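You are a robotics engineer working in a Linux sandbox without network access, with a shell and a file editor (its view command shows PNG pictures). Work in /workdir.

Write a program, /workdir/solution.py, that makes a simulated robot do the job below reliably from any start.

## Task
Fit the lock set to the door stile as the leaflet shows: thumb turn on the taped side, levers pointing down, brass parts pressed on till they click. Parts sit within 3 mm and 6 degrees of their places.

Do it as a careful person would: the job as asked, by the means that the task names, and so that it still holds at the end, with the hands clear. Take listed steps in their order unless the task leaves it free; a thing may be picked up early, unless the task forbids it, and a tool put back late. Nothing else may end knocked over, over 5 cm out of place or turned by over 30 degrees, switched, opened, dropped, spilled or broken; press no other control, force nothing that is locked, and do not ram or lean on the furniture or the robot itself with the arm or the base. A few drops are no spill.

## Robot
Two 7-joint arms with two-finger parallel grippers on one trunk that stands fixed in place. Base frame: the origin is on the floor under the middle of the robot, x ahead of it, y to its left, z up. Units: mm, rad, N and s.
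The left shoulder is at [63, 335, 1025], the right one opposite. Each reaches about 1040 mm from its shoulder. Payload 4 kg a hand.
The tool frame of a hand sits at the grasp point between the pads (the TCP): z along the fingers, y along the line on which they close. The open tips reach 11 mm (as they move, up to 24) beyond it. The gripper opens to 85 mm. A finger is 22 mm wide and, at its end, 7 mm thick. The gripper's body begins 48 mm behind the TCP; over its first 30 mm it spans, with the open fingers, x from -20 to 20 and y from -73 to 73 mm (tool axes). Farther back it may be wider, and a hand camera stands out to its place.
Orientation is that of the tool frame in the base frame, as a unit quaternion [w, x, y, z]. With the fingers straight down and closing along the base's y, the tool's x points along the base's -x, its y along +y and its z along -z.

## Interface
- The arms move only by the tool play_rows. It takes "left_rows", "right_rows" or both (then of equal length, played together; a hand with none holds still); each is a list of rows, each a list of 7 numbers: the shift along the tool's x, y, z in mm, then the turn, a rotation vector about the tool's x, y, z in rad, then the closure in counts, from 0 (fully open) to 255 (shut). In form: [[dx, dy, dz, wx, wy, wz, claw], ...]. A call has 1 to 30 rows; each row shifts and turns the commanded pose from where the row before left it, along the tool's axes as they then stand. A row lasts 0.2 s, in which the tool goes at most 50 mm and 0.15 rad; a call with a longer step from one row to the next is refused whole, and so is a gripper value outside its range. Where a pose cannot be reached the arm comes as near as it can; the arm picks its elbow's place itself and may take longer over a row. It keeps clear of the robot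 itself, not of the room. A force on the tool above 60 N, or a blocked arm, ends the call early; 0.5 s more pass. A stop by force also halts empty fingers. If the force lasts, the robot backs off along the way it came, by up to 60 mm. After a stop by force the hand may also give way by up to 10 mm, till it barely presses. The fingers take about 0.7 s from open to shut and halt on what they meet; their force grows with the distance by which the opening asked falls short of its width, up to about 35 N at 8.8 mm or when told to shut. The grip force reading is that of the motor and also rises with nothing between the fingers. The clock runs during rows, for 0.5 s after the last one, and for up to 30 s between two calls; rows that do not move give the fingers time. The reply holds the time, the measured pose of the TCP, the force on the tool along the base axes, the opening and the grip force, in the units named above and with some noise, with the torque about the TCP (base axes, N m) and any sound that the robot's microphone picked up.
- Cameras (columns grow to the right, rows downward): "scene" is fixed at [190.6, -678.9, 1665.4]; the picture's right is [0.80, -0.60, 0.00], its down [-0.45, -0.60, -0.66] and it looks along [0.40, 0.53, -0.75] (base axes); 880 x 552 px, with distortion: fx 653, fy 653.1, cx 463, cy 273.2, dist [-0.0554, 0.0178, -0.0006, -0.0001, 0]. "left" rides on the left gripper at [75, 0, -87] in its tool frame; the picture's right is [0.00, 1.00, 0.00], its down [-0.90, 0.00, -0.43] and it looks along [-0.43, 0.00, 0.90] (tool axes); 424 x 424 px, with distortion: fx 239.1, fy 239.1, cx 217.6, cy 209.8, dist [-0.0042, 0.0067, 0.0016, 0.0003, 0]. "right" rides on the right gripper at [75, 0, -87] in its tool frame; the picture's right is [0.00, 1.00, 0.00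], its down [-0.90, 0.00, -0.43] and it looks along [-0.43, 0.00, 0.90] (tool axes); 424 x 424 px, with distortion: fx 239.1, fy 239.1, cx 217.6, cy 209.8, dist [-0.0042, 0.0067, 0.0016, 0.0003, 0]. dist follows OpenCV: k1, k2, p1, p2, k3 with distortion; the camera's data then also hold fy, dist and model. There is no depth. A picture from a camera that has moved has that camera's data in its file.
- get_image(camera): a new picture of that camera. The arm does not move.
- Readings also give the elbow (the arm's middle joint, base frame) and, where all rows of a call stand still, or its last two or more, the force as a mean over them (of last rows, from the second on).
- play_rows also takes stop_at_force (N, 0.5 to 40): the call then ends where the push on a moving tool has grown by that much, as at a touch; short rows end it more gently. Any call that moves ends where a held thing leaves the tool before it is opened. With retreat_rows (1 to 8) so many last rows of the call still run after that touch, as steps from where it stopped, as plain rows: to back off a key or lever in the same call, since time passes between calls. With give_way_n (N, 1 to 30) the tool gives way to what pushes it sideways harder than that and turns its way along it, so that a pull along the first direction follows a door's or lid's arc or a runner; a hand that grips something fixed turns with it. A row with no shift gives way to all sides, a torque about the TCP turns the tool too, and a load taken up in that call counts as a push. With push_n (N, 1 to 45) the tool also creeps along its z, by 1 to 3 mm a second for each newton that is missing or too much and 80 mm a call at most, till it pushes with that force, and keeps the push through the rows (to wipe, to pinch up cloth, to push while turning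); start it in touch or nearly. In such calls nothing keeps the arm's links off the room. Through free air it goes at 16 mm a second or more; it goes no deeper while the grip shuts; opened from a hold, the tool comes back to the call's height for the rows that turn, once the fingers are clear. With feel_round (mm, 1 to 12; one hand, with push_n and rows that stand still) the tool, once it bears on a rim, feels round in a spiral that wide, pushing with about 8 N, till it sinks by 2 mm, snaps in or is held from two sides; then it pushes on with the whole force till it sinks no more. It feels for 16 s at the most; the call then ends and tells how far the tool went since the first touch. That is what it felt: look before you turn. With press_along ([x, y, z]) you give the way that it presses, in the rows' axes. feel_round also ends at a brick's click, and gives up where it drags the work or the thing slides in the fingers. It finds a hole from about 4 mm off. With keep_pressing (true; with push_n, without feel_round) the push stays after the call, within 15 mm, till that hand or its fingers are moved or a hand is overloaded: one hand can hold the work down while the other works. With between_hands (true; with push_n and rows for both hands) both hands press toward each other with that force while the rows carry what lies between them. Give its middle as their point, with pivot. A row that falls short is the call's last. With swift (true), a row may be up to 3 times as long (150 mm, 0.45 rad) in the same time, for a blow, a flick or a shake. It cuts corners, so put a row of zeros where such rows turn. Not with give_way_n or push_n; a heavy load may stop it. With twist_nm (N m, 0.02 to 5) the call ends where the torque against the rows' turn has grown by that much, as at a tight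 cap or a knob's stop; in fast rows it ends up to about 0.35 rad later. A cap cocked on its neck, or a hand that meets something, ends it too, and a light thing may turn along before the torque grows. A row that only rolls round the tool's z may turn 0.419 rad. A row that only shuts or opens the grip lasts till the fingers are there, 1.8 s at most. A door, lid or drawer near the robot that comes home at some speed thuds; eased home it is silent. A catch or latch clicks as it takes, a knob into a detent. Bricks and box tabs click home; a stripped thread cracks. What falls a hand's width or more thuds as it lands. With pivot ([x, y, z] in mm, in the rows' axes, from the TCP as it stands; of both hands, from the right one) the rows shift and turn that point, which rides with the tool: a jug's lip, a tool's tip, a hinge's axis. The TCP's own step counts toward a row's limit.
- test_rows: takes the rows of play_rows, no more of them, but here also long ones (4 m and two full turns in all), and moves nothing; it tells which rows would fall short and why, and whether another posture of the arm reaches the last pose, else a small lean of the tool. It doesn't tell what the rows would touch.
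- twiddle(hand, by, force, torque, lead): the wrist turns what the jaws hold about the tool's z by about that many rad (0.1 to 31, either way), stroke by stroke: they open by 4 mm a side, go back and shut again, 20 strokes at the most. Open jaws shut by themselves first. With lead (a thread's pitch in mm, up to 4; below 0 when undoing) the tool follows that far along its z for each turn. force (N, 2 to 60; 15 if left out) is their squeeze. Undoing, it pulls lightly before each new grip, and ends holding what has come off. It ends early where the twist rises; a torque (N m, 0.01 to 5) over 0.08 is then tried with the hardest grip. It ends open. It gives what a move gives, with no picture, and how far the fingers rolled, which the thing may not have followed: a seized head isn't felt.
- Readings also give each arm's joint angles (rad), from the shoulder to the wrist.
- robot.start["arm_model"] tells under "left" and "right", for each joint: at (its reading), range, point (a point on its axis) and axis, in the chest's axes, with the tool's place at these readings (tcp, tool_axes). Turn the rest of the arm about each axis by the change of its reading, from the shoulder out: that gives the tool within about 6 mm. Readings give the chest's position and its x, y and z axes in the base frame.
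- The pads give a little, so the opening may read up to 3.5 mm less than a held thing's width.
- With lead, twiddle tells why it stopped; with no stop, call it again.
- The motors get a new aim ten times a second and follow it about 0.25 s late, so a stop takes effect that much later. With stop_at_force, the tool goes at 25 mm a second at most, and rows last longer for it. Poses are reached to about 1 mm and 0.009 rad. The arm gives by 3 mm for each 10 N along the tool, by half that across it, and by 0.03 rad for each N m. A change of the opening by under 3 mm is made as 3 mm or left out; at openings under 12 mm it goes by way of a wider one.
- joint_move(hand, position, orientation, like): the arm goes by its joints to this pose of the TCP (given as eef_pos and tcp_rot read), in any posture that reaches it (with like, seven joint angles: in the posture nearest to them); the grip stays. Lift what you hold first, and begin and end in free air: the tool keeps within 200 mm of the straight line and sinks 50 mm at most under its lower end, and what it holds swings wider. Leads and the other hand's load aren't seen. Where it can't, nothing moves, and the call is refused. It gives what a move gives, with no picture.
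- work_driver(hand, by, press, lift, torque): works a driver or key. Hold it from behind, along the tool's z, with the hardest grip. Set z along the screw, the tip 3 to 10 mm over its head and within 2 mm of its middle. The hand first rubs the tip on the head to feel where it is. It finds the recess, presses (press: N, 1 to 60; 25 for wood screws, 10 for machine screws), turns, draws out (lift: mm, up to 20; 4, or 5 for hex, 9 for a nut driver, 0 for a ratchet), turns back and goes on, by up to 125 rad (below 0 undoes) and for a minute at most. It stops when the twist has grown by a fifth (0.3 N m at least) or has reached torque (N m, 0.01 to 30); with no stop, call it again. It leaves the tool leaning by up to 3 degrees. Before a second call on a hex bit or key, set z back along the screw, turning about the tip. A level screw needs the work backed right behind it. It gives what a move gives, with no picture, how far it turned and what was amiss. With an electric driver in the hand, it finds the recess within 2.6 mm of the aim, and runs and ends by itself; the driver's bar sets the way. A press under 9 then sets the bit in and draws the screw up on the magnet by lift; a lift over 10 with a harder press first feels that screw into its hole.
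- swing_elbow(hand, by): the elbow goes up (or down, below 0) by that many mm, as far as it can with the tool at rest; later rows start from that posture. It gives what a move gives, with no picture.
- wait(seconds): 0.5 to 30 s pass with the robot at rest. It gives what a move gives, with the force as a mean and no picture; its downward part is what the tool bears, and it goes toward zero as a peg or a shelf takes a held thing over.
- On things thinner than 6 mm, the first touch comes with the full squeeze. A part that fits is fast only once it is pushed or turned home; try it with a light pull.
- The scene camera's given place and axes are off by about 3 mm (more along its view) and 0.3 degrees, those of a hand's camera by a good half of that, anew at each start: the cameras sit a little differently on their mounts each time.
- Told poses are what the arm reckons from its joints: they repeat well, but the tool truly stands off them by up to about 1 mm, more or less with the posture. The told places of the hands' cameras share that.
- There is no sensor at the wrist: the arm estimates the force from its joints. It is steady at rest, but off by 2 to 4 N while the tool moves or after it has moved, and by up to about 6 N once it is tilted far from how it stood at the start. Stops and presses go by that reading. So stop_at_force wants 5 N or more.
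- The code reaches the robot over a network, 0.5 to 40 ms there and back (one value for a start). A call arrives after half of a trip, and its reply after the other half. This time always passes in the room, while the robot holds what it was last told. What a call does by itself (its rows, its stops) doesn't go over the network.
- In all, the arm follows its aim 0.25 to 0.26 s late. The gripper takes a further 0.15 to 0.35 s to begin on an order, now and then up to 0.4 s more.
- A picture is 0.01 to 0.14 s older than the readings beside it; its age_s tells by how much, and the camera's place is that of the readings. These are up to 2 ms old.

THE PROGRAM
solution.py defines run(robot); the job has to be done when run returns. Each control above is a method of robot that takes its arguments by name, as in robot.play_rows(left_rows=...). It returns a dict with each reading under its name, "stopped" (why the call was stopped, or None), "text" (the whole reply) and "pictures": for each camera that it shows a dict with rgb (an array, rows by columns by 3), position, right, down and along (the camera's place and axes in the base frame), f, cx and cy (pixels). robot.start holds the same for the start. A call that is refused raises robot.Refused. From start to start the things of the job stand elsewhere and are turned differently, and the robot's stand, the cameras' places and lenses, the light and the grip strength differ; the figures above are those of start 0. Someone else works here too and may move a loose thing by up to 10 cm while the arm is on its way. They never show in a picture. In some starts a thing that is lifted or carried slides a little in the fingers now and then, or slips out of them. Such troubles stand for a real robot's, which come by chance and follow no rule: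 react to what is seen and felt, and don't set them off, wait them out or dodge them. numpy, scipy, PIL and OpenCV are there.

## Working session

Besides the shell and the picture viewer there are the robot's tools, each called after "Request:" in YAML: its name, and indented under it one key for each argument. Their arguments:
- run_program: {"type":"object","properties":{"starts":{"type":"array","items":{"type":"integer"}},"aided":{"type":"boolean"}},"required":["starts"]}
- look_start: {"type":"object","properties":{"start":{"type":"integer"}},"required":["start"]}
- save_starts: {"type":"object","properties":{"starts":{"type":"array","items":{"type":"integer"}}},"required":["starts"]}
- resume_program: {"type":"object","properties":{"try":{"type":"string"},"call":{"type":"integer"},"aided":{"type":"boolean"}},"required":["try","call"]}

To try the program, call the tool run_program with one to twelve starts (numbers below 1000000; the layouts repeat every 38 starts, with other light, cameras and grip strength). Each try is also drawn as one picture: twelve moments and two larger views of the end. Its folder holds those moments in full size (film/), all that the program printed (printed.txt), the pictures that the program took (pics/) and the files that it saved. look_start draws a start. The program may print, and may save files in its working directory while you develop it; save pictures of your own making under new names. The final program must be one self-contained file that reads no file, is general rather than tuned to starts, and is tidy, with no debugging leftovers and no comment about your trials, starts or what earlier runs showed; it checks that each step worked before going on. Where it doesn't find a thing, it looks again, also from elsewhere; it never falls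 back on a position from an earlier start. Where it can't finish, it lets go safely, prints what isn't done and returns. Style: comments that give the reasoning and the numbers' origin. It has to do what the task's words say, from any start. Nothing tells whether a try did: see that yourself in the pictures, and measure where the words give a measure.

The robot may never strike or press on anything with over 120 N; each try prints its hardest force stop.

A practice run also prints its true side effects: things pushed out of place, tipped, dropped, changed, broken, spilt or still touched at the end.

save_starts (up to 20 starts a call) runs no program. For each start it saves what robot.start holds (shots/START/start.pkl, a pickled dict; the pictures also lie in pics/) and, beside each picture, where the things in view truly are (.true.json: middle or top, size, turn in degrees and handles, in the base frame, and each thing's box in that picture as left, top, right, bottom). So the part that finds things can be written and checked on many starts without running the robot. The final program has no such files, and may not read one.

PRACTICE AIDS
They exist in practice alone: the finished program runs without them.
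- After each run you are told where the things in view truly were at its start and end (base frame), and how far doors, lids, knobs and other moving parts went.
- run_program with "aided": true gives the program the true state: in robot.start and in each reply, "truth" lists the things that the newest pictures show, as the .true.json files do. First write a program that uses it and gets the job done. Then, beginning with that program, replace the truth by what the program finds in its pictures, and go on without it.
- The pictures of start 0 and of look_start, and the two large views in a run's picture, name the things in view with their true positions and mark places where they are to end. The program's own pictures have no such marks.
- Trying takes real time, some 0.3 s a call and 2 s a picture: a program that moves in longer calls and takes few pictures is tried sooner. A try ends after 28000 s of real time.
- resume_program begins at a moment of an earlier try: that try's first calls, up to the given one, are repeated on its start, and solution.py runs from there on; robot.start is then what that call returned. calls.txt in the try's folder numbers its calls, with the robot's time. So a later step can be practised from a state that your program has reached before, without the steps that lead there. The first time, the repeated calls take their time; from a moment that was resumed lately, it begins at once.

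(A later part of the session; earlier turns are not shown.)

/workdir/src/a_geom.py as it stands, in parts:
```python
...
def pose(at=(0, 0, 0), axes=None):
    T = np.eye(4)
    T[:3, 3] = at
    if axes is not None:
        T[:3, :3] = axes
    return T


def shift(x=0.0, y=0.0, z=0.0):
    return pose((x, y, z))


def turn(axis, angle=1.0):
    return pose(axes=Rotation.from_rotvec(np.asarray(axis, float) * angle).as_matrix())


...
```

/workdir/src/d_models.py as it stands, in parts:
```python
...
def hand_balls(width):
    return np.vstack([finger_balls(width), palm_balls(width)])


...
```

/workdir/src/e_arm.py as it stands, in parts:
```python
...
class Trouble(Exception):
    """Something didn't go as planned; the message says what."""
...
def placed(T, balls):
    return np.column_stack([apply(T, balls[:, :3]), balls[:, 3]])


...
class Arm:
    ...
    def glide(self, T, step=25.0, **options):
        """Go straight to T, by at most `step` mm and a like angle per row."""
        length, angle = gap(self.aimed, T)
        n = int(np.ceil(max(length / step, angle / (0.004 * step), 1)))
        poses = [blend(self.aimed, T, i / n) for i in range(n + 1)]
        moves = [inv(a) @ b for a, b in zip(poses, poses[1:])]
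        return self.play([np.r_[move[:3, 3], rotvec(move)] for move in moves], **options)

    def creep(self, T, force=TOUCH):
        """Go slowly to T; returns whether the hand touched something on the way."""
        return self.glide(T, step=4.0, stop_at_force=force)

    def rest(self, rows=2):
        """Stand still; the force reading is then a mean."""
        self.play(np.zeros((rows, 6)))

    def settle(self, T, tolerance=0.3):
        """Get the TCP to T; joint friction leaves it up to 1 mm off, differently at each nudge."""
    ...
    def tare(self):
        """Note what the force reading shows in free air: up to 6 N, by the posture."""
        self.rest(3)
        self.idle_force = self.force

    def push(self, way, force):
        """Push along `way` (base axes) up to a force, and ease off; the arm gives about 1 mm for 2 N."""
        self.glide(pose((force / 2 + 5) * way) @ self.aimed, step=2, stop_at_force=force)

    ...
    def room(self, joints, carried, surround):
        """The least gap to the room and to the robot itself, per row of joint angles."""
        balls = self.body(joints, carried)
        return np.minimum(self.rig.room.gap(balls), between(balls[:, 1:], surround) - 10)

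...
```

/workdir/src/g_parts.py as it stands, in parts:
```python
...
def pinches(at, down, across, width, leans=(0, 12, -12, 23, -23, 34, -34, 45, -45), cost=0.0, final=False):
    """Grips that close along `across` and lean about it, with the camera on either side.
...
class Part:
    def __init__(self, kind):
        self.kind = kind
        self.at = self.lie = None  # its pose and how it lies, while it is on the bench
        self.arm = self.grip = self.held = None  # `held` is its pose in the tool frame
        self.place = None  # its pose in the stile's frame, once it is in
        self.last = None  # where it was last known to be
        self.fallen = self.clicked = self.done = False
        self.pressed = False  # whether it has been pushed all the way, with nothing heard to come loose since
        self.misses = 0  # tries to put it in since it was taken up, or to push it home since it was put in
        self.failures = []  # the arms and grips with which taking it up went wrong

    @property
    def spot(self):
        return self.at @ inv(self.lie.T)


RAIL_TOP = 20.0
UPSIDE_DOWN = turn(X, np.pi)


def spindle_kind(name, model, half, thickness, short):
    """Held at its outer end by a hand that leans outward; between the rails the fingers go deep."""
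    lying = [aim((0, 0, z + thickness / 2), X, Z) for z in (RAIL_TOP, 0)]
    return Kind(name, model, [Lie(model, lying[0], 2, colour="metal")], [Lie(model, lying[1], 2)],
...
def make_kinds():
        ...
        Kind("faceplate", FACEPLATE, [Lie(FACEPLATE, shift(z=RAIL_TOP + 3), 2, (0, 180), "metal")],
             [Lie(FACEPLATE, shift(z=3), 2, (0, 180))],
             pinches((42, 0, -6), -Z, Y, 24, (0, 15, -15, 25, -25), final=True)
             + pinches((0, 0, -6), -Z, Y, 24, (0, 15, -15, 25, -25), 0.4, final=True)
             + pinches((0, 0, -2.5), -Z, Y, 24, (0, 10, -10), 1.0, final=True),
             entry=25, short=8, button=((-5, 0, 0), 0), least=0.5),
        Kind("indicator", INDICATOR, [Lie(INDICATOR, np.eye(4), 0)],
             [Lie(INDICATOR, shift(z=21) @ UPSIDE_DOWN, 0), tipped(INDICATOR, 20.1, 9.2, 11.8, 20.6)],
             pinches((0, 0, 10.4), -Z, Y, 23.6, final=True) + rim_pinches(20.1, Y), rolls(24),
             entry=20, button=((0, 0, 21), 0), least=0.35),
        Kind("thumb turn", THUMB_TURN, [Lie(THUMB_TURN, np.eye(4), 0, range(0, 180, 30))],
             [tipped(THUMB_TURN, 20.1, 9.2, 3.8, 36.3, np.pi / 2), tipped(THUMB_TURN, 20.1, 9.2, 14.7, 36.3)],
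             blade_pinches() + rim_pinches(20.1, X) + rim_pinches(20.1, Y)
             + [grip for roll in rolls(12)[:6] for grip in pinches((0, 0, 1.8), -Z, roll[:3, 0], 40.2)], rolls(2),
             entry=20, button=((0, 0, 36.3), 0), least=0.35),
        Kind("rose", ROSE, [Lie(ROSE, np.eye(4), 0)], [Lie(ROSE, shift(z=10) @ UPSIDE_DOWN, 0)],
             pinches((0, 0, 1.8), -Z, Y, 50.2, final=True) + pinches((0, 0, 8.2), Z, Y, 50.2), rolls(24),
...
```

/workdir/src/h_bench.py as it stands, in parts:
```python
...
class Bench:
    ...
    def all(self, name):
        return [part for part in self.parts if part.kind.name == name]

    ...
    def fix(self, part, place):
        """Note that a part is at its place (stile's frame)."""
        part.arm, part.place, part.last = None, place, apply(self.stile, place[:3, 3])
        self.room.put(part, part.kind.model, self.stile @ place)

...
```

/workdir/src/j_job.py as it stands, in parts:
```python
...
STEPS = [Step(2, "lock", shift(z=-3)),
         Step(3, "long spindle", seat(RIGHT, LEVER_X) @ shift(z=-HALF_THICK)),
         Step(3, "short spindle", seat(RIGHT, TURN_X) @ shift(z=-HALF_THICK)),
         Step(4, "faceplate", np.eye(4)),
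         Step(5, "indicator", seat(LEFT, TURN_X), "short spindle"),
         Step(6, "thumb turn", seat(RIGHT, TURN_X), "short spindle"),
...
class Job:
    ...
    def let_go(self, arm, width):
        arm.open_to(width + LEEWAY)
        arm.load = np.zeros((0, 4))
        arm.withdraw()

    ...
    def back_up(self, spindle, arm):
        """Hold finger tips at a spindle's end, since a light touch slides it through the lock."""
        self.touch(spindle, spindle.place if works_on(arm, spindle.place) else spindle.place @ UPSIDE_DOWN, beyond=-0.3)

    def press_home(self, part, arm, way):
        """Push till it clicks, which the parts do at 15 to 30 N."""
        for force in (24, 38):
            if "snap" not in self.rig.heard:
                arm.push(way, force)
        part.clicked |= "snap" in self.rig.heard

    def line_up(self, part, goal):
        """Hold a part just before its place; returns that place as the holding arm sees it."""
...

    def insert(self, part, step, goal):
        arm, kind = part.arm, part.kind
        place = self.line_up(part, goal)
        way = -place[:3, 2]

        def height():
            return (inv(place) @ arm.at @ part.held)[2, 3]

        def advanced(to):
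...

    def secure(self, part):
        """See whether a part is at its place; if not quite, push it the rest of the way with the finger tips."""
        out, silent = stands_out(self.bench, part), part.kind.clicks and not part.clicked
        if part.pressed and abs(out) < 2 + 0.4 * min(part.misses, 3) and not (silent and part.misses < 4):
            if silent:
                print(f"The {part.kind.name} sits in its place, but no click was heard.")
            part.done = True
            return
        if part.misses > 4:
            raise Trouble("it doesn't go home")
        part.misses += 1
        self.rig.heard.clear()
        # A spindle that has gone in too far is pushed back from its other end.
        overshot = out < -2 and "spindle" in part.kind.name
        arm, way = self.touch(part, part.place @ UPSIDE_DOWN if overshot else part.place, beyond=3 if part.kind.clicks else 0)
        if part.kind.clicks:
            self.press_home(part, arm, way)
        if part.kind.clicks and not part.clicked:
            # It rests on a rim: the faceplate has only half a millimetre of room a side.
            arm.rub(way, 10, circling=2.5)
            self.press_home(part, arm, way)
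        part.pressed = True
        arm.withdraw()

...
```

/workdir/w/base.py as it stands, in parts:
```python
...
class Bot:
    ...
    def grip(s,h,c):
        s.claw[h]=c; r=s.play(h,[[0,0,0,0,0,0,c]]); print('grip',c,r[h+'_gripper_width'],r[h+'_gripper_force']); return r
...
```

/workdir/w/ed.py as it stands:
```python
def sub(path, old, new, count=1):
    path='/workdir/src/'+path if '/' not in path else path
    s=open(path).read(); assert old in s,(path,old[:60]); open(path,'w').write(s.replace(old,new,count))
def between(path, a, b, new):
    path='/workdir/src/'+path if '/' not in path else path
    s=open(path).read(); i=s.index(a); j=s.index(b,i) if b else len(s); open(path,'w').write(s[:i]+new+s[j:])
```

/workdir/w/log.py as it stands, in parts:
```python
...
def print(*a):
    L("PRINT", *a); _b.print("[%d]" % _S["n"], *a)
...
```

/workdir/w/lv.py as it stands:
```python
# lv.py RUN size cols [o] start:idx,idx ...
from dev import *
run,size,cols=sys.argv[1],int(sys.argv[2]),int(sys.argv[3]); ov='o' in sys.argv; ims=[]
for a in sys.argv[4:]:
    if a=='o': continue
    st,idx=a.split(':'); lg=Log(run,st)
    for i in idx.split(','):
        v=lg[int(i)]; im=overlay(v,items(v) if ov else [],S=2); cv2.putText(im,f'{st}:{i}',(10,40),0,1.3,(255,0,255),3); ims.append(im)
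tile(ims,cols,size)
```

```bash
cd /workdir; cat > w/e1.py <<'EOF'
from ed import *
J='j_job.py'; G='g_parts.py'
sub(G,'pinches((0, 0, 10.4), -Z, Y, 23.6, final=True)','pinches((0, 0, 10.4), -Z, Y, 24.2, final=True)')
sub(G,'''    @property
    def spot(self):
        return self.at @ inv(self.lie.T)
''','''    @property
    def spot(self):
        return self.at @ inv(self.lie.T)

    def off(self, place):
        """Where the hand has it, in the frame of its place."""
        return (inv(place) @ self.arm.at @ self.held)[:3, 3]

    def brought(self, place, height):
        """The hand's aim that brings it to a height over its place, by what the arm is measured to lack."""
        return pose((height - self.off(place)[2]) * place[:3, 2]) @ self.arm.aimed
''')
between(J,'    def insert(self, part, step, goal):','    def secure(self, part):','''    def feed(self, part, place, height):
        """Slide a lined-up part in as far as a height over its place, feeling round where it meets a rim."""
        arm, reached, feels = part.arm, np.inf, 0
        arm.settle(place @ shift(z=part.kind.entry) @ inv(part.held))
        arm.tare()
        self.rig.heard.clear()
        for _ in range(10):
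            arm.creep(part.brought(place, height or -3))
            if part.off(place)[2] < height + 4:
                return
            # A stop with no headway since the last one is a rim, and not the wandering force reading.
            if part.off(place)[2] > reached - 1:
                feels += 1
                if feels > 3 or np.linalg.norm(part.off(place)[:2]) > 4:
                    break
                arm.rub(-place[:3, 2], 8, feel_round=3)
            reached = part.off(place)[2]
        if part.off(place)[2] > height + 4:
            raise Trouble("it doesn't go in")

    def centre_spindle(self, lever, place):
        """Draw the long spindle back from the bottom of the first lever's socket, 4 mm off its place.

        The second lever jams on it when canted by 6 degrees, and so drags it.  Pushed 6 mm aside
        (about 8 N), the lever brakes it in the lock instead, and slides in again without it.
        """
        arm, cant = lever.arm, lever.held @ shift(z=8) @ turn(X, 6 * DEG) @ shift(z=-8) @ inv(lever.held)
        arm.glide(arm.aimed @ cant, step=12)
        arm.rest()
        drawn = lever.off(place)[2] + 4.5
        for _ in range(4):
            if abs(lever.off(place)[2] - drawn) > 0.7:
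                arm.glide(lever.brought(place, drawn), step=2)
                arm.rest()
        arm.glide(arm.aimed @ inv(cant), step=12)
        arm.glide(pose(6 * place[:3, 1]) @ arm.aimed, step=3)
        arm.glide(lever.brought(place, 2), step=2)

    def insert(self, part, step, goal):
        arm, kind = part.arm, part.kind
        place = self.line_up(part, goal)
        way = -place[:3, 2]
        part.misses += 1
        # After a slide the fingers may stand further forward; what they can't push in is pressed later.
        short = next((h for h in kind.short + np.arange(5) if self.rig.room.gap(placed(
            self.bench.stile @ goal @ shift(z=h) @ inv(part.held), hand_balls(part.grip.width)), skip=[part]) > -1), None)
        if short is None:
            raise Trouble("it has slid too far in the fingers")
        capped = any(other.over == step.over and other.side != step.side and other.kind != "rose" and self.parts[other].done
                     for other in STEPS)
        if step.over and not capped:
            self.back_up(self.bench.all(step.over)[0], arm.other)
        if step.kind == "lever" and capped:
            self.feed(part, place, 3)
            self.centre_spindle(part, place)
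        else:
            self.feed(part, place, short)
        if short:
            arm.glide(part.brought(place, short))
        elif kind.clicks:
            self.press_home(part, arm, way)
        else:
            arm.push(way, 10)
        if step.kind == "lever" and not capped:
            # The second lever may or may not shove the spindle to the socket's bottom; this makes it certain.
            arm.other.creep(pose(-6 * way) @ arm.other.aimed)
        part.pressed, part.misses = not short, 0
        self.bench.fix(part, goal)
        self.let_go(arm, part.grip.width)

''')
EOF
cat w/ed.py; cd w; PYTHONPATH=. python e1.py; cd ..; cat src/f_find.py src/h_bench.py
```

```text
def sub(path, old, new, count=1):
    path='/workdir/src/'+path if '/' not in path else path
    s=open(path).read(); assert old in s,(path,old[:60]); open(path,'w').write(s.replace(old,new,count))
def between(path, a, b, new):
    path='/workdir/src/'+path if '/' not in path else path
    s=open(path).read(); i=s.index(a); j=s.index(b,i) if b else len(s); open(path,'w').write(s[:i]+new+s[j:])
# ---------------------------------------------------------------------------
# Finding.  Colour tells roughly where a thing may lie, its edges tell exactly.
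# ---------------------------------------------------------------------------

def ramp(values, low, high):
    """0 at `low`, 1 at `high`."""
    return np.clip((values - low) / (high - low), 0, 1)


def level_grid(xs, ys, z):
    return np.stack([*np.meshgrid(xs, ys), np.full((len(ys), len(xs)), float(z))], -1)


def spaced(points, count):
    """Some of the points, each as far as can be from those before it."""
    chosen, far = [], -np.linalg.norm(points - points.mean(0), axis=1)
    for _ in range(count):
        chosen.append(points[far.argmax()])
        away = np.linalg.norm(points - chosen[-1], axis=1)
        far = away if len(chosen) == 1 else np.minimum(far, away)
    return np.array(chosen)


def edge_points(model):
    return np.vstack([points for solid in model for points, _ in solid.edges(1e3 * (X + Y + Z), 3.0)])


def tints(rgb):
    """Warmth (red over blue) and yellowness (green over both); shade hardly changes them."""
    red, green, blue = np.moveaxis(np.log(rgb + 10), -1, 0)
    blue = np.where(rgb[..., 2] > 248, np.maximum(blue, 2 * green - red), blue)  # glare cuts blue off first
    return np.stack([red - blue, 2 * green - red - blue], -1)


def on_bench(stile, points, margin):
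    """Which points lie over the bench, at least `margin` from its edges."""
    level = apply(inv(stile), points)[..., :2]
    return np.all((level > BENCH.low[:2] + margin) & (level < BENCH.high[:2] - margin), axis=-1)


class Chart:
    """A view laid flat on the bench, with what its colours say.

    Against the blue bench, steel has a warmth of 0.15 to 0.3, the more the bluer the bench comes
    out, and wood at least 0.2 above that.  Yellowness is 0 for steel, 0.07 for wood, up to 0.5 for
    brass and under -0.15 for red.  The maps hold 1 for yes, -1 for no and 0 where the bench isn't seen.
    """

    CELL = 2.0

    def __init__(self, view, stile, screens):
        self.view, self.screens = view, screens
        self.corner = stile[:2, 3] - (500, 800)
        points = level_grid(*(self.corner[i] + np.arange(0, size, self.CELL) for i, size in enumerate((1100, 1600))), BENCH_Z)
        self.seen = on_bench(stile, points, 5)
        self.seen[self.seen] = view.sees(points[self.seen], screens)
        tint = tints(view.colours(view.project(points)))
        shown = tint[self.seen] if self.seen.any() else np.zeros((1, 2))
        bench = np.median(shown[shown[:, 0] <= np.percentile(shown[:, 0], 10) + 0.06], axis=0)
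        warmth, yellow = np.moveaxis(tint - bench, -1, 0)
        steel = np.clip(0.11 - 0.5 * bench[0], 0.15, 0.3)
        thing = ramp(warmth, 0.32 * steel, 0.7 * steel)
        wood = ramp(warmth - steel, 0.12, 0.25) * ramp(np.abs(yellow - 0.09 * warmth), 0.2, 0.1)
        shares = {"thing": thing, "metal": thing * (1 - wood), "red": ramp(yellow, -0.05, -0.15)}
        self.maps = {name: ((2 * share - 1) * self.seen).astype(np.float32) for name, share in shares.items()}
        # Places to search: every 3 mm, as a spindle is 6 mm wide.
        places = level_grid(*(self.corner[i] + np.arange(0, size, 3.0) for i, size in enumerate((1100, 1600))), BENCH_Z)
        self.places = places[on_bench(stile, places, 0)]

    def read(self, name, points):
        eye = self.view.eye
        stretch = (eye[2] - BENCH_Z) / np.maximum(eye[2] - points[..., 2:], 1)
        cells = np.rint((eye[:2] + (points[..., :2] - eye[:2]) * stretch - self.corner) / self.CELL).astype(int)
        rows, columns = self.seen.shape
        return self.maps[name][np.clip(cells[..., 1], 0, rows - 1), np.clip(cells[..., 0], 0, columns - 1)]


class Lie:
    """One way for a model to lie: its pose T over a spot on the bench, and probes in and round it.

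    Its outline from above repeats `repeats` times in a turn (0: it is round); `twins` are the
    turns (degrees) among which its edges then decide.  Only "metal" stands out against wood.
    """

    def __init__(self, model, T, repeats=1, twins=(0,), colour="thing", tilt=0.1):
        self.model, self.T, self.twins, self.colour, self.tilt = posed(model, T), T, twins, colour, tilt
        corners = edge_points(self.model)
        self.bare = corners[:, 2].min() < 2  # it lies on the bench itself
        low, high = corners.min(0) - 12, corners.max(0) + 12
        points = level_grid(np.arange(low[0], high[0]), np.arange(low[1], high[1]), 0)
        overhead = 1e6 * Z
        covered = hidden(self.model, np.eye(4), overhead, points - Z)
        for z in np.arange(max(low[2], 0), high[2], 3.0):
            points[hidden(self.model, np.eye(4), overhead, points * (1, 1, 0) + z * Z), 2] = z
        inward = ndimage.distance_transform_edt(covered)
        outward, nearest = ndimage.distance_transform_edt(~covered, return_indices=True)
        points[..., 2] = points[..., 2][tuple(nearest)]
        self.inner = spaced(points[(inward >= 3) & (inward <= 5)], 40)
        # Brass throws a coloured halo on the bench, so the outer probes keep well off it.
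        self.outer = spaced(points[np.abs(outward - (7 if colour == "metal" else 10)) <= 1], 40)
        # Neighbouring turns differ by 5 mm at the far end.
        step = 5 / np.linalg.norm(self.inner[:, :2], axis=1).max()
        self.yaws = np.arange(0, 2 * np.pi / repeats, step) if repeats else [0.0]
        self.slide = max(8, 0.2 * np.ptp(corners[:, 0]))  # a long thing's place is least sure along it

    def likeness(self, chart, places, yaw):
        """-1 to 1 for each place: the colour is found within the outline and not round it.

        Up to a third of the probes may be out of sight without loss.
        """
        inner, outer = (chart.read(self.colour, places[:, None] + apply(turn(Z, yaw), probes))
                        for probes in (self.inner, self.outer))
        inner, outer = (values.mean(1) / np.maximum((values != 0).mean(1), 2 / 3) for values in (inner, outer))
        return (inner - outer) / 2

    def guesses(self, chart, count):
        """The likeliest spots (poses on the bench)."""
        places = chart.places
        scores, yaws = np.zeros(len(places)), np.zeros(len(places))
        for yaw in self.yaws:
            probes = apply(turn(Z, yaw), self.inner[:4])
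            keep = np.flatnonzero(chart.read(self.colour, places + probes[0]) > 0.3)
            keep = keep[chart.read(self.colour, places[keep, None] + probes).mean(1) > 0.2]
            score = self.likeness(chart, places[keep], yaw)
            better = score > scores[keep]
            scores[keep[better]], yaws[keep[better]] = score[better], yaw
        for _ in range(count):
            best = scores.argmax()
            if scores[best] < 0.35:
                return
            yield pose(places[best]) @ turn(Z, yaws[best])
            scores[np.linalg.norm(places - places[best], axis=1) < 25] = 0

    def centred(self, chart, spot):
        """The middle of the nearby spots that fit the colours best; highlights don't mislead this."""
        places = spot[:3, 3] + spread(self.slide, 8, 0, 1.0)[:, :3, 3] @ spot[:3, :3].T
        yaws = yaw_of(spot) + (self.yaws[1] * np.linspace(-1.5, 1.5, 7) if len(self.yaws) > 1 else np.zeros(1))
        scores = np.array([self.likeness(chart, places, yaw) for yaw in yaws])
        weights = np.exp((scores - scores.max()) / 0.03)
        place = np.average(places, 0, weights.sum(0))
        return pose((*place[:2], BENCH_Z)) @ turn(Z, np.average(yaws, 0, weights.sum(1)))

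    def measure(self, chart, spot, twins):
        """Refine a spot; returns it with a score from 0 to 1, for edges and colour."""
        spot, found = self.centred(chart, spot), []
        step = 10 * DEG if len(self.yaws) == 1 else 1 * DEG
        changes = spread(2, 2, 0, 1.0, [turn(Z, a * step) for a in (0, -1, 1)])
        for twin in twins:
            T = scan(self.model, spot @ turn(Z, twin * DEG), [chart.view], changes, chart.screens)
            found.append(fit(self.model, T, [chart.view], (2, 2, 0.7, self.tilt, self.tilt, 5), 3.0, chart.screens))
        spot, share = max(found, key=lambda item: item[1])
        return spot, share * self.likeness(chart, spot[None, :3, 3], yaw_of(spot))[0]

    def shown(self, chart, spot):
        """The share of the thing that the chart would show at a spot."""
        return np.mean(chart.read("thing", apply(spot, self.inner)) != 0)


def stile_guesses(view):
    """Places where the level of the stile's top shows a dark slot between two light wooden rims."""
    points = level_grid(np.arange(200, 1100, 2.0), np.arange(-600, 600, 2.0), STILE_TOP)
    rgb = view.colours(view.project(points))
    light = np.log(rgb[..., 0] + 20)
    rim = cv2.blur(light, (100, 3))
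    merit = np.minimum(np.roll(rim, 8, 0), np.roll(rim, -8, 0)) - cv2.blur(light, (50, 4))
    merit *= cv2.blur(view.sees(points).astype(np.float32), (100, 20)) > 0.5
    merit *= cv2.blur(tints(rgb)[..., 0], (100, 20)) > 0.03
    for _ in range(2):
        i, j = np.unravel_index(merit.argmax(), merit.shape)
        merit[max(i - 15, 0):i + 15, max(j - 40, 0):j + 40] = 0
        yield pose(points[i, j])


def find_stile(views):
    """The stile's pose and the share of its outline that lies on edges."""
    changes = spread(24, 6, 0, 2, [turn(Z, a * DEG) for a in (0, -2, 2, -4, 4)])
    return max((fit(STILE, scan(STILE, T, [view], changes), views, (3, 3, 0.3, 0.05, 0.05, 3), reach=4)
                for view in views for T in stile_guesses(view)), key=lambda found: found[1])


def find_leaflet(charts, stile):
    """The leaflet's pose, or None: paper lies just within its lower and side edges, bench just outside."""
    along, up = np.linspace(-200, 200, 17), np.linspace(20, 200, 6)
    inner = apply(SHEET_FRAME, [(0, y, 12) for y in along] + [(0, s * 200, z) for s in (1, -1) for z in up])
    outer = apply(SHEET_FRAME, [(0, y, -12) for y in along] + [(0, s * 226, z) for s in (1, -1) for z in up])
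    places = apply(stile, level_grid(np.arange(0, 400, 8), np.arange(-520, 520, 8), -180).reshape(-1, 3))
    best = 0.6, None
    for yaw in np.arange(-30, 31, 3) * DEG:
        score = 0
        for chart in charts:
            paper, bench = (chart.read("thing", places[:, None] + apply(turn(Z, yaw), probes)) for probes in (inner, outer))
            score += ((paper > 0.5) & (bench < -0.5)).mean(1) - 0.5 * (paper < -0.5).mean(1)
        best = max(best, (score.max(), pose(places[score.argmax()]) @ turn(Z, yaw)), key=lambda item: item[0])
    if best[1] is None:
        return None
    views, screens = [chart.view for chart in charts], charts[0].screens
    T = scan(LEAFLET, best[1], views, spread(12, 12, 0, 2, [turn(Z, a * DEG) for a in (0, -1, 1, -2, 2)]), screens)
    return fit(LEAFLET, T, views, (4, 4, 0.5, 0.1, 1, 1), 3.0, screens)[0]


# ---------------------------------------------------------------------------
# Keeping track of what is where.
# ---------------------------------------------------------------------------

# Points on the bench (stile's frame) to look at: the two sides first, then what those views miss.
LOOKOUTS = [(0, 240), (0, -240), (-170, 70), (-170, -70), (190, 130), (150, -110), (-110, 440), (-110, -440),
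            (190, 400), (120, -400)]


def look_down(arm, point, distance, screens):
    """A view of a point on the bench, from as near above it as the arm comfortably gets."""
    arm.face(point, [(0.03 * (90 - rise), eye) for rise, eye in eyes_round(point, distance, (90, 78, 66, 54))
                     if not any(hidden(model, T, eye, point[None] + 10 * Z, grow=15)[0] for model, T in screens)])
    return arm.look()


class Bench:
    def __init__(self, rig):
        self.rig, self.room = rig, rig.room
        kinds = make_kinds()
        self.parts = [Part(kinds[name]) for name in [*kinds, "rose", "lever"]]
        self.stile = self.leaflet = None

    def all(self, name):
        return [part for part in self.parts if part.kind.name == name]

    def fitted(self, but=None):
        return [(part.kind.model, self.stile @ part.place) for part in self.parts if part.place is not None and part is not but]

    def screens(self, but=None):
        """What may hide the bench."""
        return [(STILE + BRACKETS, self.stile)] + self.fitted(but) + ([] if self.leaflet is None else [(LEAFLET, self.leaflet)])

    def chart(self, view):
        return Chart(view, self.stile, self.screens())

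    def lay(self, part, lie, spot):
        """Note that a part lies at a spot."""
        part.lie, part.at, part.last = lie, spot @ lie.T, spot[:3, 3]
        self.room.put(part, part.kind.model, part.at)
        if lie is self.all("lock")[0].kind.lies[0]:
            self.room.put("holder", HOLDER, spot)

    def forget(self, part):
        part.at = None
        self.room.remove(part)

    def fix(self, part, place):
        """Note that a part is at its place (stile's frame)."""
        part.arm, part.place, part.last = None, place, apply(self.stile, place[:3, 3])
        self.room.put(part, part.kind.model, self.stile @ place)

    def unfix(self, part):
        part.place, part.fallen, part.misses = None, True, 0
        part.clicked = part.pressed = part.done = False
        self.room.remove(part)

    def missing(self):
        return [part for part in self.parts if part.at is None and part.arm is None and part.place is None]

    def survey(self):
        """Find the stile, the leaflet and the parts."""
        pictures = self.rig.reading["pictures"]
        for arm in self.rig.arms:
            arm.calibrate(pictures[arm.name])
        # Until the bench has been seen, the hands stay above the tallest thing on it, the leaflet.
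        self.room.put("unseen", [Box((250, 2000), (-2000, 2000), (0, 1010))], np.eye(4))
        views = [View(pictures["scene"])] + [arm.view(pictures[arm.name]) for arm in self.rig.arms]
        self.stile, share = find_stile(views)
        for arm in self.rig.arms:
            if share < 0.33:
                views = [look_down(arm, np.array([580, 100 * arm.side - 80, BENCH_Z]), 520, [])]
                self.stile, share = find_stile(views)
                arm.park()
        if share < 0.33:
            raise Trouble("the stile wasn't found")
        self.room.put("fixed", STILE + BRACKETS + WALLS, self.stile)
        self.room.put("bench", [Box((-2000, 2000), (-2000, 2000), (0, BENCH_Z))], np.eye(4))
        self.room.top = apply(self.stile, (BENCH.low + BENCH.high) / 2)[:2], (BENCH.high - BENCH.low)[:2] / 2
        views = [self.look_out(x, y) for x, y in LOOKOUTS[:2]]
        self.stile = fit(STILE, self.stile, views, (3, 3, 0.3, 0.05, 0.05, 2), reach=4)[0]
        self.room.put("fixed", STILE + BRACKETS + WALLS, self.stile)
        self.leaflet = find_leaflet([self.chart(view) for view in views + [View(self.rig.picture("scene"))]], self.stile)
        if self.leaflet is not None:
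            self.room.put("leaflet", LEAFLET, self.leaflet)
        self.room.remove("unseen")
        self.spot(self.missing(), [self.chart(view) for view in views])
        self.search(self.missing(), LOOKOUTS[2:])

    def look_out(self, x, y, distance=520):
        arm = self.rig.arm(y)
        if np.linalg.norm(arm.other.at[:2, 3] - apply(self.stile, (x, y, 0))[:2]) < 300:
            arm.other.park()
        return look_down(arm, apply(self.stile, (x, y, -180)), distance, self.screens())

    def search(self, parts, lookouts):
        """Look from place after place till the parts are found."""
        for x, y in lookouts:
            parts = [part for part in parts if part.at is None]
            if not parts:
                return
            try:
                self.spot(parts, [self.chart(self.look_out(x, y, 420))])
            except Trouble:
                continue

    def find(self, part):
        """Look for a lost part, first where it was last."""
        lookouts = LOOKOUTS
        if part.last is not None:
            last = np.clip(apply(inv(self.stile), part.last)[:2], (-200, -600), (250, 600))
            last[1] = np.copysign(max(abs(last[1]), 70), last[1])  # beside the stile, not on it
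            lookouts = [last] + sorted(LOOKOUTS, key=lambda point: np.linalg.norm(point - last))
        self.search([part], lookouts)
        if part.at is None:
            raise Trouble("it wasn't found")

    def sighting(self, kind, lie, chart, spot, twins):
        """Measure a thing at a spot; the red knob is what tells the indicator from the thumb turn."""
        spot, score = lie.measure(chart, spot, twins)
        if lie is kind.lies[0] and kind.name in ("indicator", "thumb turn"):
            red = chart.read("red", apply(spot, circle(shift(z=21), 4, 2)[0])).mean() > 0
            score *= red == (kind.name == "indicator")
        return spot, score

    def is_taken(self, lie, spot, but):
        """Whether another part is known to lie there."""
        probes = apply(spot, lie.inner) - 2 * Z
        return any(hidden(part.kind.model, part.at, 1e6 * Z, probes * (1, 1, 0) + BENCH_Z * Z, grow=2).mean() > 0.3
                   for part in self.parts if part.at is not None and part is not but and part.kind.grips and but.kind.grips)

    def spot(self, parts, charts):
        """Give places to those of the parts that the charts show, the surest sightings first."""
        sightings = []
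        for kind in {part.kind.name: part.kind for part in parts}.values():
            fallen = any(part.fallen for part in parts if part.kind is kind)
            for lie, chart in itertools.product(kind.lies + kind.falls * fallen, charts):
                sightings += [(*self.sighting(kind, lie, chart, spot, lie.twins), kind, lie) for spot in lie.guesses(chart, 4)]
        parts = list(parts)
        for spot, score, kind, lie in sorted(sightings, key=lambda sighting: -sighting[1]):
            part = next((part for part in parts if part.kind is kind), None)
            if part and score > kind.least and not self.is_taken(lie, spot, part):
                self.lay(part, lie, spot)
                parts.remove(part)

    def refresh(self, view, wanted, anew):
        """Measure the parts that a close view shows; any may have been moved meanwhile.

        With `anew`, the wanted part's way of lying is decided afresh, as it is seen better now.
        """
        chart, moved = self.chart(view), []
        for part in self.parts:
            if part.at is not None and (part is wanted or part.lie.shown(chart, part.spot) > 0.8):
                twins = part.lie.twins if anew and part is wanted else (0,)
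                spot, score = self.sighting(part.kind, part.lie, chart, part.spot, twins)
                if score > part.kind.least and not (anew and part is wanted and part.fallen):
                    self.lay(part, part.lie, spot)
                else:
                    moved.append(part)
        if wanted in moved:
            self.forget(wanted)
        self.spot(moved, [chart])

    def free_spots(self, part):
        """Places where a part could be put down with room round it, the easiest for both arms first."""
        places = apply(self.stile, level_grid(np.arange(-205, 150, 35), np.arange(-420, 421, 35), -180).reshape(-1, 3))
        radius = np.linalg.norm(part.lie.inner[:, :2], axis=1).max() + 5
        places = places[on_bench(self.stile, places, radius + 15)] * (1, 1, 0) + BENCH_Z * Z
        balls = np.column_stack([places + 12 * Z, np.full(len(places), radius)])[:, None]
        places = places[self.room.gap(balls, skip=[part, "bench"]) > 25]
        return places[np.argsort(cdist(places, [arm.shoulder for arm in self.rig.arms]).max(1))]
```

```bash
cd /workdir; grep -h -B3 -E "left the tool|thud" runs/020_start5*/log.txt | grep -v sight | cut -c1-200 | head -40; grep -A12 "== lock" runs/020_start501/log.txt | grep -E "grasp"; grep -m1 tare runs/020_start50[1346]/log.txt | cut -c1-120
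```

```text
  81   141   refresh -> ('pic13', (array([ 599.6, -457.9,  739.9]), 105), [([598.0, -458.0, 764.0], -75.0, 0)])
  83   145   creep -> False right at [ 584.7 -402.8  782.5] F[-0.7  1.3 -1.7] w20.5
  86   148   grasp -> width 8.1 F[-0.2  1.3 -1.7] off [ 0.4  0.  -0.8] [0. 0. 0.]
  87   149   # right play_rows None stopped in row 5 (right hand): the held thing left the tool; the commanded pose is now the measured one
--
 101   170   refresh -> ('pic16', (array([ 600. , -454.8,  740.3]), 106), [([598.0, -455.0, 764.0], -74.0, 0)])
 103   174   creep -> False right at [ 584.9 -400.1  782.5] F[-1.3  1.5 -0.8] w20.5
 114   184   grasp -> width 8.1 F[-1.6  1.8  1. ] off [-0.8  0.   0.4] [ 0.  -0.5  0. ]
 115   186   # right play_rows None stopped in row 5 (right hand): the held thing left the tool; the commanded pose is now the measured one
--
  86   188   grasp -> width 9.9 F[-0.7  0.7 -0.2] off [-0.2  0.   0.3] [ 0.  -0.1  0. ]
  88   192  pick -> left w10 #11
  88   192  insert left w10 #11
  89   200    # left joint_move None stopped (left hand): the held thing left the tool; the commanded pose is now the measured one
--
 657  1025   press -> 28  left at [529.3 156.4 864.9] F[-7.3 30.3 -1.1] w18.0
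 658  1027   press -> 36  left at [529.3 156.3 864.9] F[-8.7 35.6 -0.9] w18.0
 659  1028   press -> 44  left at [529.3 156.4 864.8] F[-11.9  45.   -0.3] w18.4
 660  1029    # left play_rows None stopped in row 3 (left hand): the held thing left the tool; the commanded pose is now the measured one
--
 676  1051   press -> 28  left at [528.5 156.5 865.3] F[-7.1 28.6 -0.8] w17.6
 677  1053   press -> 36  left at [528.7 156.4 865.3] F[-9.3 35.9 -0.4] w18.0
 678  1054   press -> 44  left at [528.8 156.3 865.3] F[-10.5  43.5   0. ] w18.0
 679  1055    # left play_rows None stopped in row 3 (left hand): the held thing left the tool; the commanded pose is now the measured one
--
 702  1083   press -> 28  left at [528.6 156.5 865.1] F[-10.7  28.4   1. ] w17.6
 703  1084   press -> 36  left at [528.6 156.4 865.1] F[-12.4  36.5   1.3] w17.6
 704  1086   press -> 44  left at [528.8 156.4 865. ] F[-14.6  43.9   1.7] w18.0
 707  1089    # left play_rows None stopped in row 3 (left hand): the held thing left the tool; the commanded pose is now the measured one
--
 721  1109   press -> 28  left at [529.7 156.3 865.3] F[-4.7 27.4  2.8] w20.4
 722  1111   press -> 36  left at [529.7 156.3 865.3] F[-9.2 36.2  3. ] w18.0
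 723  1112   press -> 44  left at [529.8 156.2 865.3] F[-12.2  45.2   3.3] w18.4
 726  1116    # left play_rows None stopped in row 3 (left hand): the held thing left the tool; the commanded pose is now the measured one
--
 741  1137   press -> 28  left at [528.8 156.5 865.3] F[-8.5 28.1  2.5] w17.6
 742  1139   press -> 36  left at [528.8 156.4 865.3] F[-11.8  37.2   3. ] w17.6
 743  1140   press -> 44  left at [528.8 156.3 865.2] F[-14.   44.7   3.3] w18.4
 744  1141    # left play_rows None stopped in row 2 (left hand): the held thing left the tool; the commanded pose is now the measured one
--
runs/020_start501/log.txt:  40    80   tare -> [-0.9 -1.7 -3.3] [ 0.3  0.2 89.9] [-0.1  0.  -0.3] F[0. 0. 0.] w10.1
runs/020_start504/log.txt:  47    84   tare -> [-0.2 -0.5 -2.9] [-0.1  0.  90.5] [-0.2  0.2 -0.1] F[0. 0. 0.] w9.9
runs/020_start506/log.txt:  47    82   tare -> [-0.7 -0.3 -3.7] [ 0.5  0.2 90.3] [-0.5  0.1  0. ] F[0. 0. 0.] w10.0
```

```bash
cd /workdir; grep -l "left the tool" runs/020_start5*/log.txt; for s in 500 501 502 503 504 505 506 507 508 509 510 511; do echo "$s: $(grep -E 'PRINT' runs/020_start$s/log.txt | cut -c18-70 | uniq -c | head -4 | tr '\n' '|' | tr -s ' ')"; done; grep -A14 "89   200" runs/020_start503/log.txt | grep -v sight | cut -c1-170; grep -c thud runs/020_start50[03]/log.txt
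```

```text
runs/020_start500/log.txt
runs/020_start503/log.txt
runs/020_start509/log.txt
500:  2 long spindle: it slipped out of the fingers| 1 Stopped: the faceplate couldn't be fitted| 1 Not done: faceplate, indicator, thumb turn, right ros|
501:  1 The lock set is fitted.|
502:  1 lock: it wasn't found| 2 faceplate: it wasn't found| 1 Stopped: the faceplate couldn't be fitted| 1 Not done: faceplate, indicator, thumb turn, right ros|
503:  1 lock: the fingers shut to 0 mm, not to 10| 1 lock: it slipped out of the fingers| 1 Stopped: the lock couldn't be fitted| 1 Not done: lock, long spindle, short spindle, faceplat|
504:  10 left rose: the right arm finds no clear way to [341.| 1 Stopped: the left rose couldn't be fitted| 1 Not done: right rose, left rose, right lever, left le|
505:  2 faceplate: it wasn't found| 1 Stopped: the faceplate couldn't be fitted| 1 Not done: faceplate, indicator, thumb turn, right ros|
506:  1 The lock set is fitted.|
507:  2 faceplate: it wasn't found| 1 Stopped: the faceplate couldn't be fitted| 1 Not done: faceplate, indicator, thumb turn, right ros|
508:  2 faceplate: it wasn't found| 1 Stopped: the faceplate couldn't be fitted| 1 Not done: faceplate, indicator, thumb turn, right ros|
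509:  7 left rose: it slipped out of the fingers| 1 The lock set is fitted.|
510:  1 Stopped: the right lever couldn't be fitted| 1 Not done: right lever, left lever|
511:  10 short spindle: no hand can get at it| 1 Stopped: the short spindle couldn't be fitted| 1 Not done: short spindle, faceplate, indicator, thumb |
  89   200    # left joint_move None stopped (left hand): the held thing left the tool; the commanded pose is now the measured one
  89   200  PRINT lock: it slipped out of the fingers
  89   200  recover 
  91   202  find [487.9 196.7 935.9]
  93   205   travel -> left [ 521.  231. 1053.] q[-0.2  0.6 -0.6  1.1  0.1  1.6  2.1]
  96   209   travel -> left [ 553.  175. 1053.] q[-0.1  0.7 -0.6  1.   0.1  1.7  2. ]
  99   214   travel -> left [ 443.  375. 1053.] q[-0.7  0.5 -0.7  1.4  0.1  1.6  2.4]
 102   222   travel -> left [ 675.  334. 1053.] q[-0.3  0.7 -0.5  1.   0.1  1.3  0.8]
 105   227   travel -> left [ 349.   18. 1053.] q[-0.2  0.3 -1.1  1.7  0.1  1.1  0.7]
 108   232   travel -> left [ 676.   64. 1053.] q[ 0.2  0.8 -0.5  0.8  0.3  1.3  0.3]
 111   238   travel -> right [ 384. -204. 1050.] q[-0.7  0.6 -1.4  1.6  0.3  1.5  1.7]
 113   239  find -> (array([ 503.1, -391.5]), 0, [([439.0, 188.0, 761.0], -151.0, 85)])
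 113   239  pick 
 113   239   pick -> 1.7 right #10 z[-0.  -0.6 -0.8]
 114   249   travel -> left [ 380.  390. 1150.] q[-1.4  0.2 -1.5  1.5  0.3  1.6  2.5]
runs/020_start500/log.txt:0
runs/020_start503/log.txt:0
```

```bash
cd /workdir; ls runs/020_start503/pics | head -30 | tr '\n' ' '; python - <<'EOF'
import pickle
v=pickle.load(open('/workdir/runs/020_start503/views.pkl','rb'))
for i,p in enumerate(v[:24]): print(i,p['n'],p['arm'][0],[(q['centre'],q['yaw'],q['tilt']) for q in (p['truth'] or []) if 'mortise' in q['name']]) if 12<=i<=17 else None
print([(q['name'],q['centre']) for q in v[14]['truth']])
EOF
python w/lv.py 020 424 2 503:14,15
```

```text
000_left.json 000_left.png 000_right.json 000_right.png 000_scene.json 000_scene.png 005_left.json 005_left.png 009_right.json 009_right.png 010_scene.json 010_scene.png 016_left.json 016_left.png 019_left.json 019_left.png 024_left.json 024_left.png 037_left.json 037_left.png 042_left.json 042_left.png 072_right.json 072_right.png 081_left.json 081_left.png 085_left.json 085_left.png 089_left.json 089_left.png 12 69 l [([434.0, 313.0, 791.0], 120.0, 0)]
13 73 l [([434.0, 313.0, 791.0], 120.0, 0)]
14 95 l [([439.0, 188.0, 761.0], -151.0, 85)]
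15 98 l [([439.0, 188.0, 761.0], -151.0, 85)]
16 101 l [([439.0, 188.0, 761.0], -151.0, 85)]
17 104 l [([439.0, 188.0, 761.0], -151.0, 85)]
[('mortise lock', [439.0, 188.0, 761.0]), ('long spindle', [472.0, -418.0, 764.0]), ('short spindle', [412.0, -418.0, 763.0]), ('lock faceplate', [532.0, -419.0, 761.0]), ('lever rose', [655.0, 15.0, 745.0]), ('lever rose', [330.0, -435.0, 745.0]), ('red indicator', [548.0, 122.0, 750.0]), ('thumb turn', [559.0, -186.0, 758.0]), ('door lever', [388.0, 120.0, 749.0]), ('door lever', [385.0, -185.0, 749.0]), ('lock holder', [600.0, 283.0, 760.0]), ('parts rest', [477.0, -418.0, 750.0])]
```

View /workdir/w/m.png

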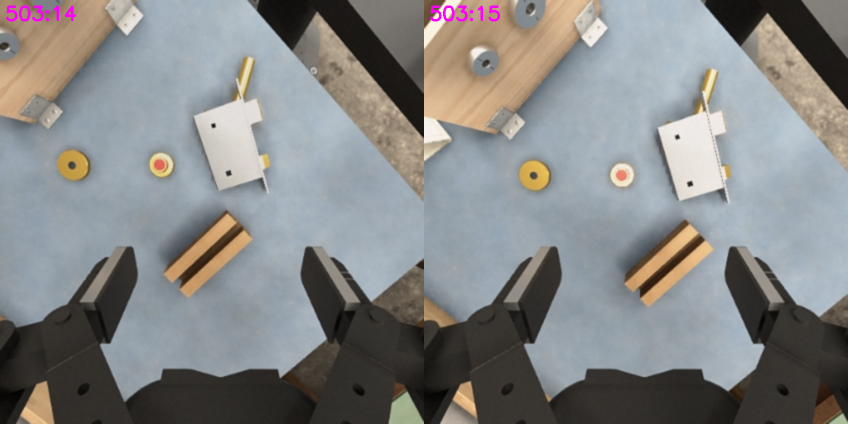

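```bash
cd /workdir; cat > w/moved.py <<'EOF'
import pickle,sys,numpy as np
run=sys.argv[1]
for s in sys.argv[2:]:
    v=pickle.load(open(f'/workdir/runs/{run}_start{s}/views.pkl','rb')); last={}; out=[]
    for i,p in enumerate(v):
        for q in (p['truth'] or []):
            if not isinstance(q,dict) or q['centre'][2]>805: continue
            n=q['name']; c=np.array(q['centre']); L=last.setdefault(n,[])
            if not any(np.linalg.norm(c-x)<6 for x in L):
                if len(L)>=(2 if n in('lever rose','door lever') else 1): out.append(f"pic{i} n{p['n']} {n} {min(L,key=lambda x:np.linalg.norm(x-c)).astype(int).tolist()}->{c.astype(int).tolist()} t{q['tilt']}")
                L.append(c)
    if out: print(s,'; '.join(out))
EOF
python w/moved.py 020 500 501 502 503 504 505 506 507 508 509 510 511; python w/moved.py 019 1 3 5 2>&1 | tail -3
```

```text
500 pic17 n122 long spindle [598, -458, 764]->[599, -447, 764] t0
503 pic9 n57 mortise lock [600, 284, 799]->[434, 313, 791] t0; pic14 n95 mortise lock [434, 313, 791]->[439, 188, 761] t85
3 pic6 n36 mortise lock [607, 121, 799]->[614, 125, 799] t0; pic25 n213 short spindle [506, -738, 763]->[535, -380, 743] t0; pic69 n603 lever rose [367, -375, 745]->[315, 14, 745] t0; pic79 n700 door lever [513, -137, 749]->[390, 36, 749] t90; pic94 n833 door lever [513, -137, 749]->[459, -215, 749] t90
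```

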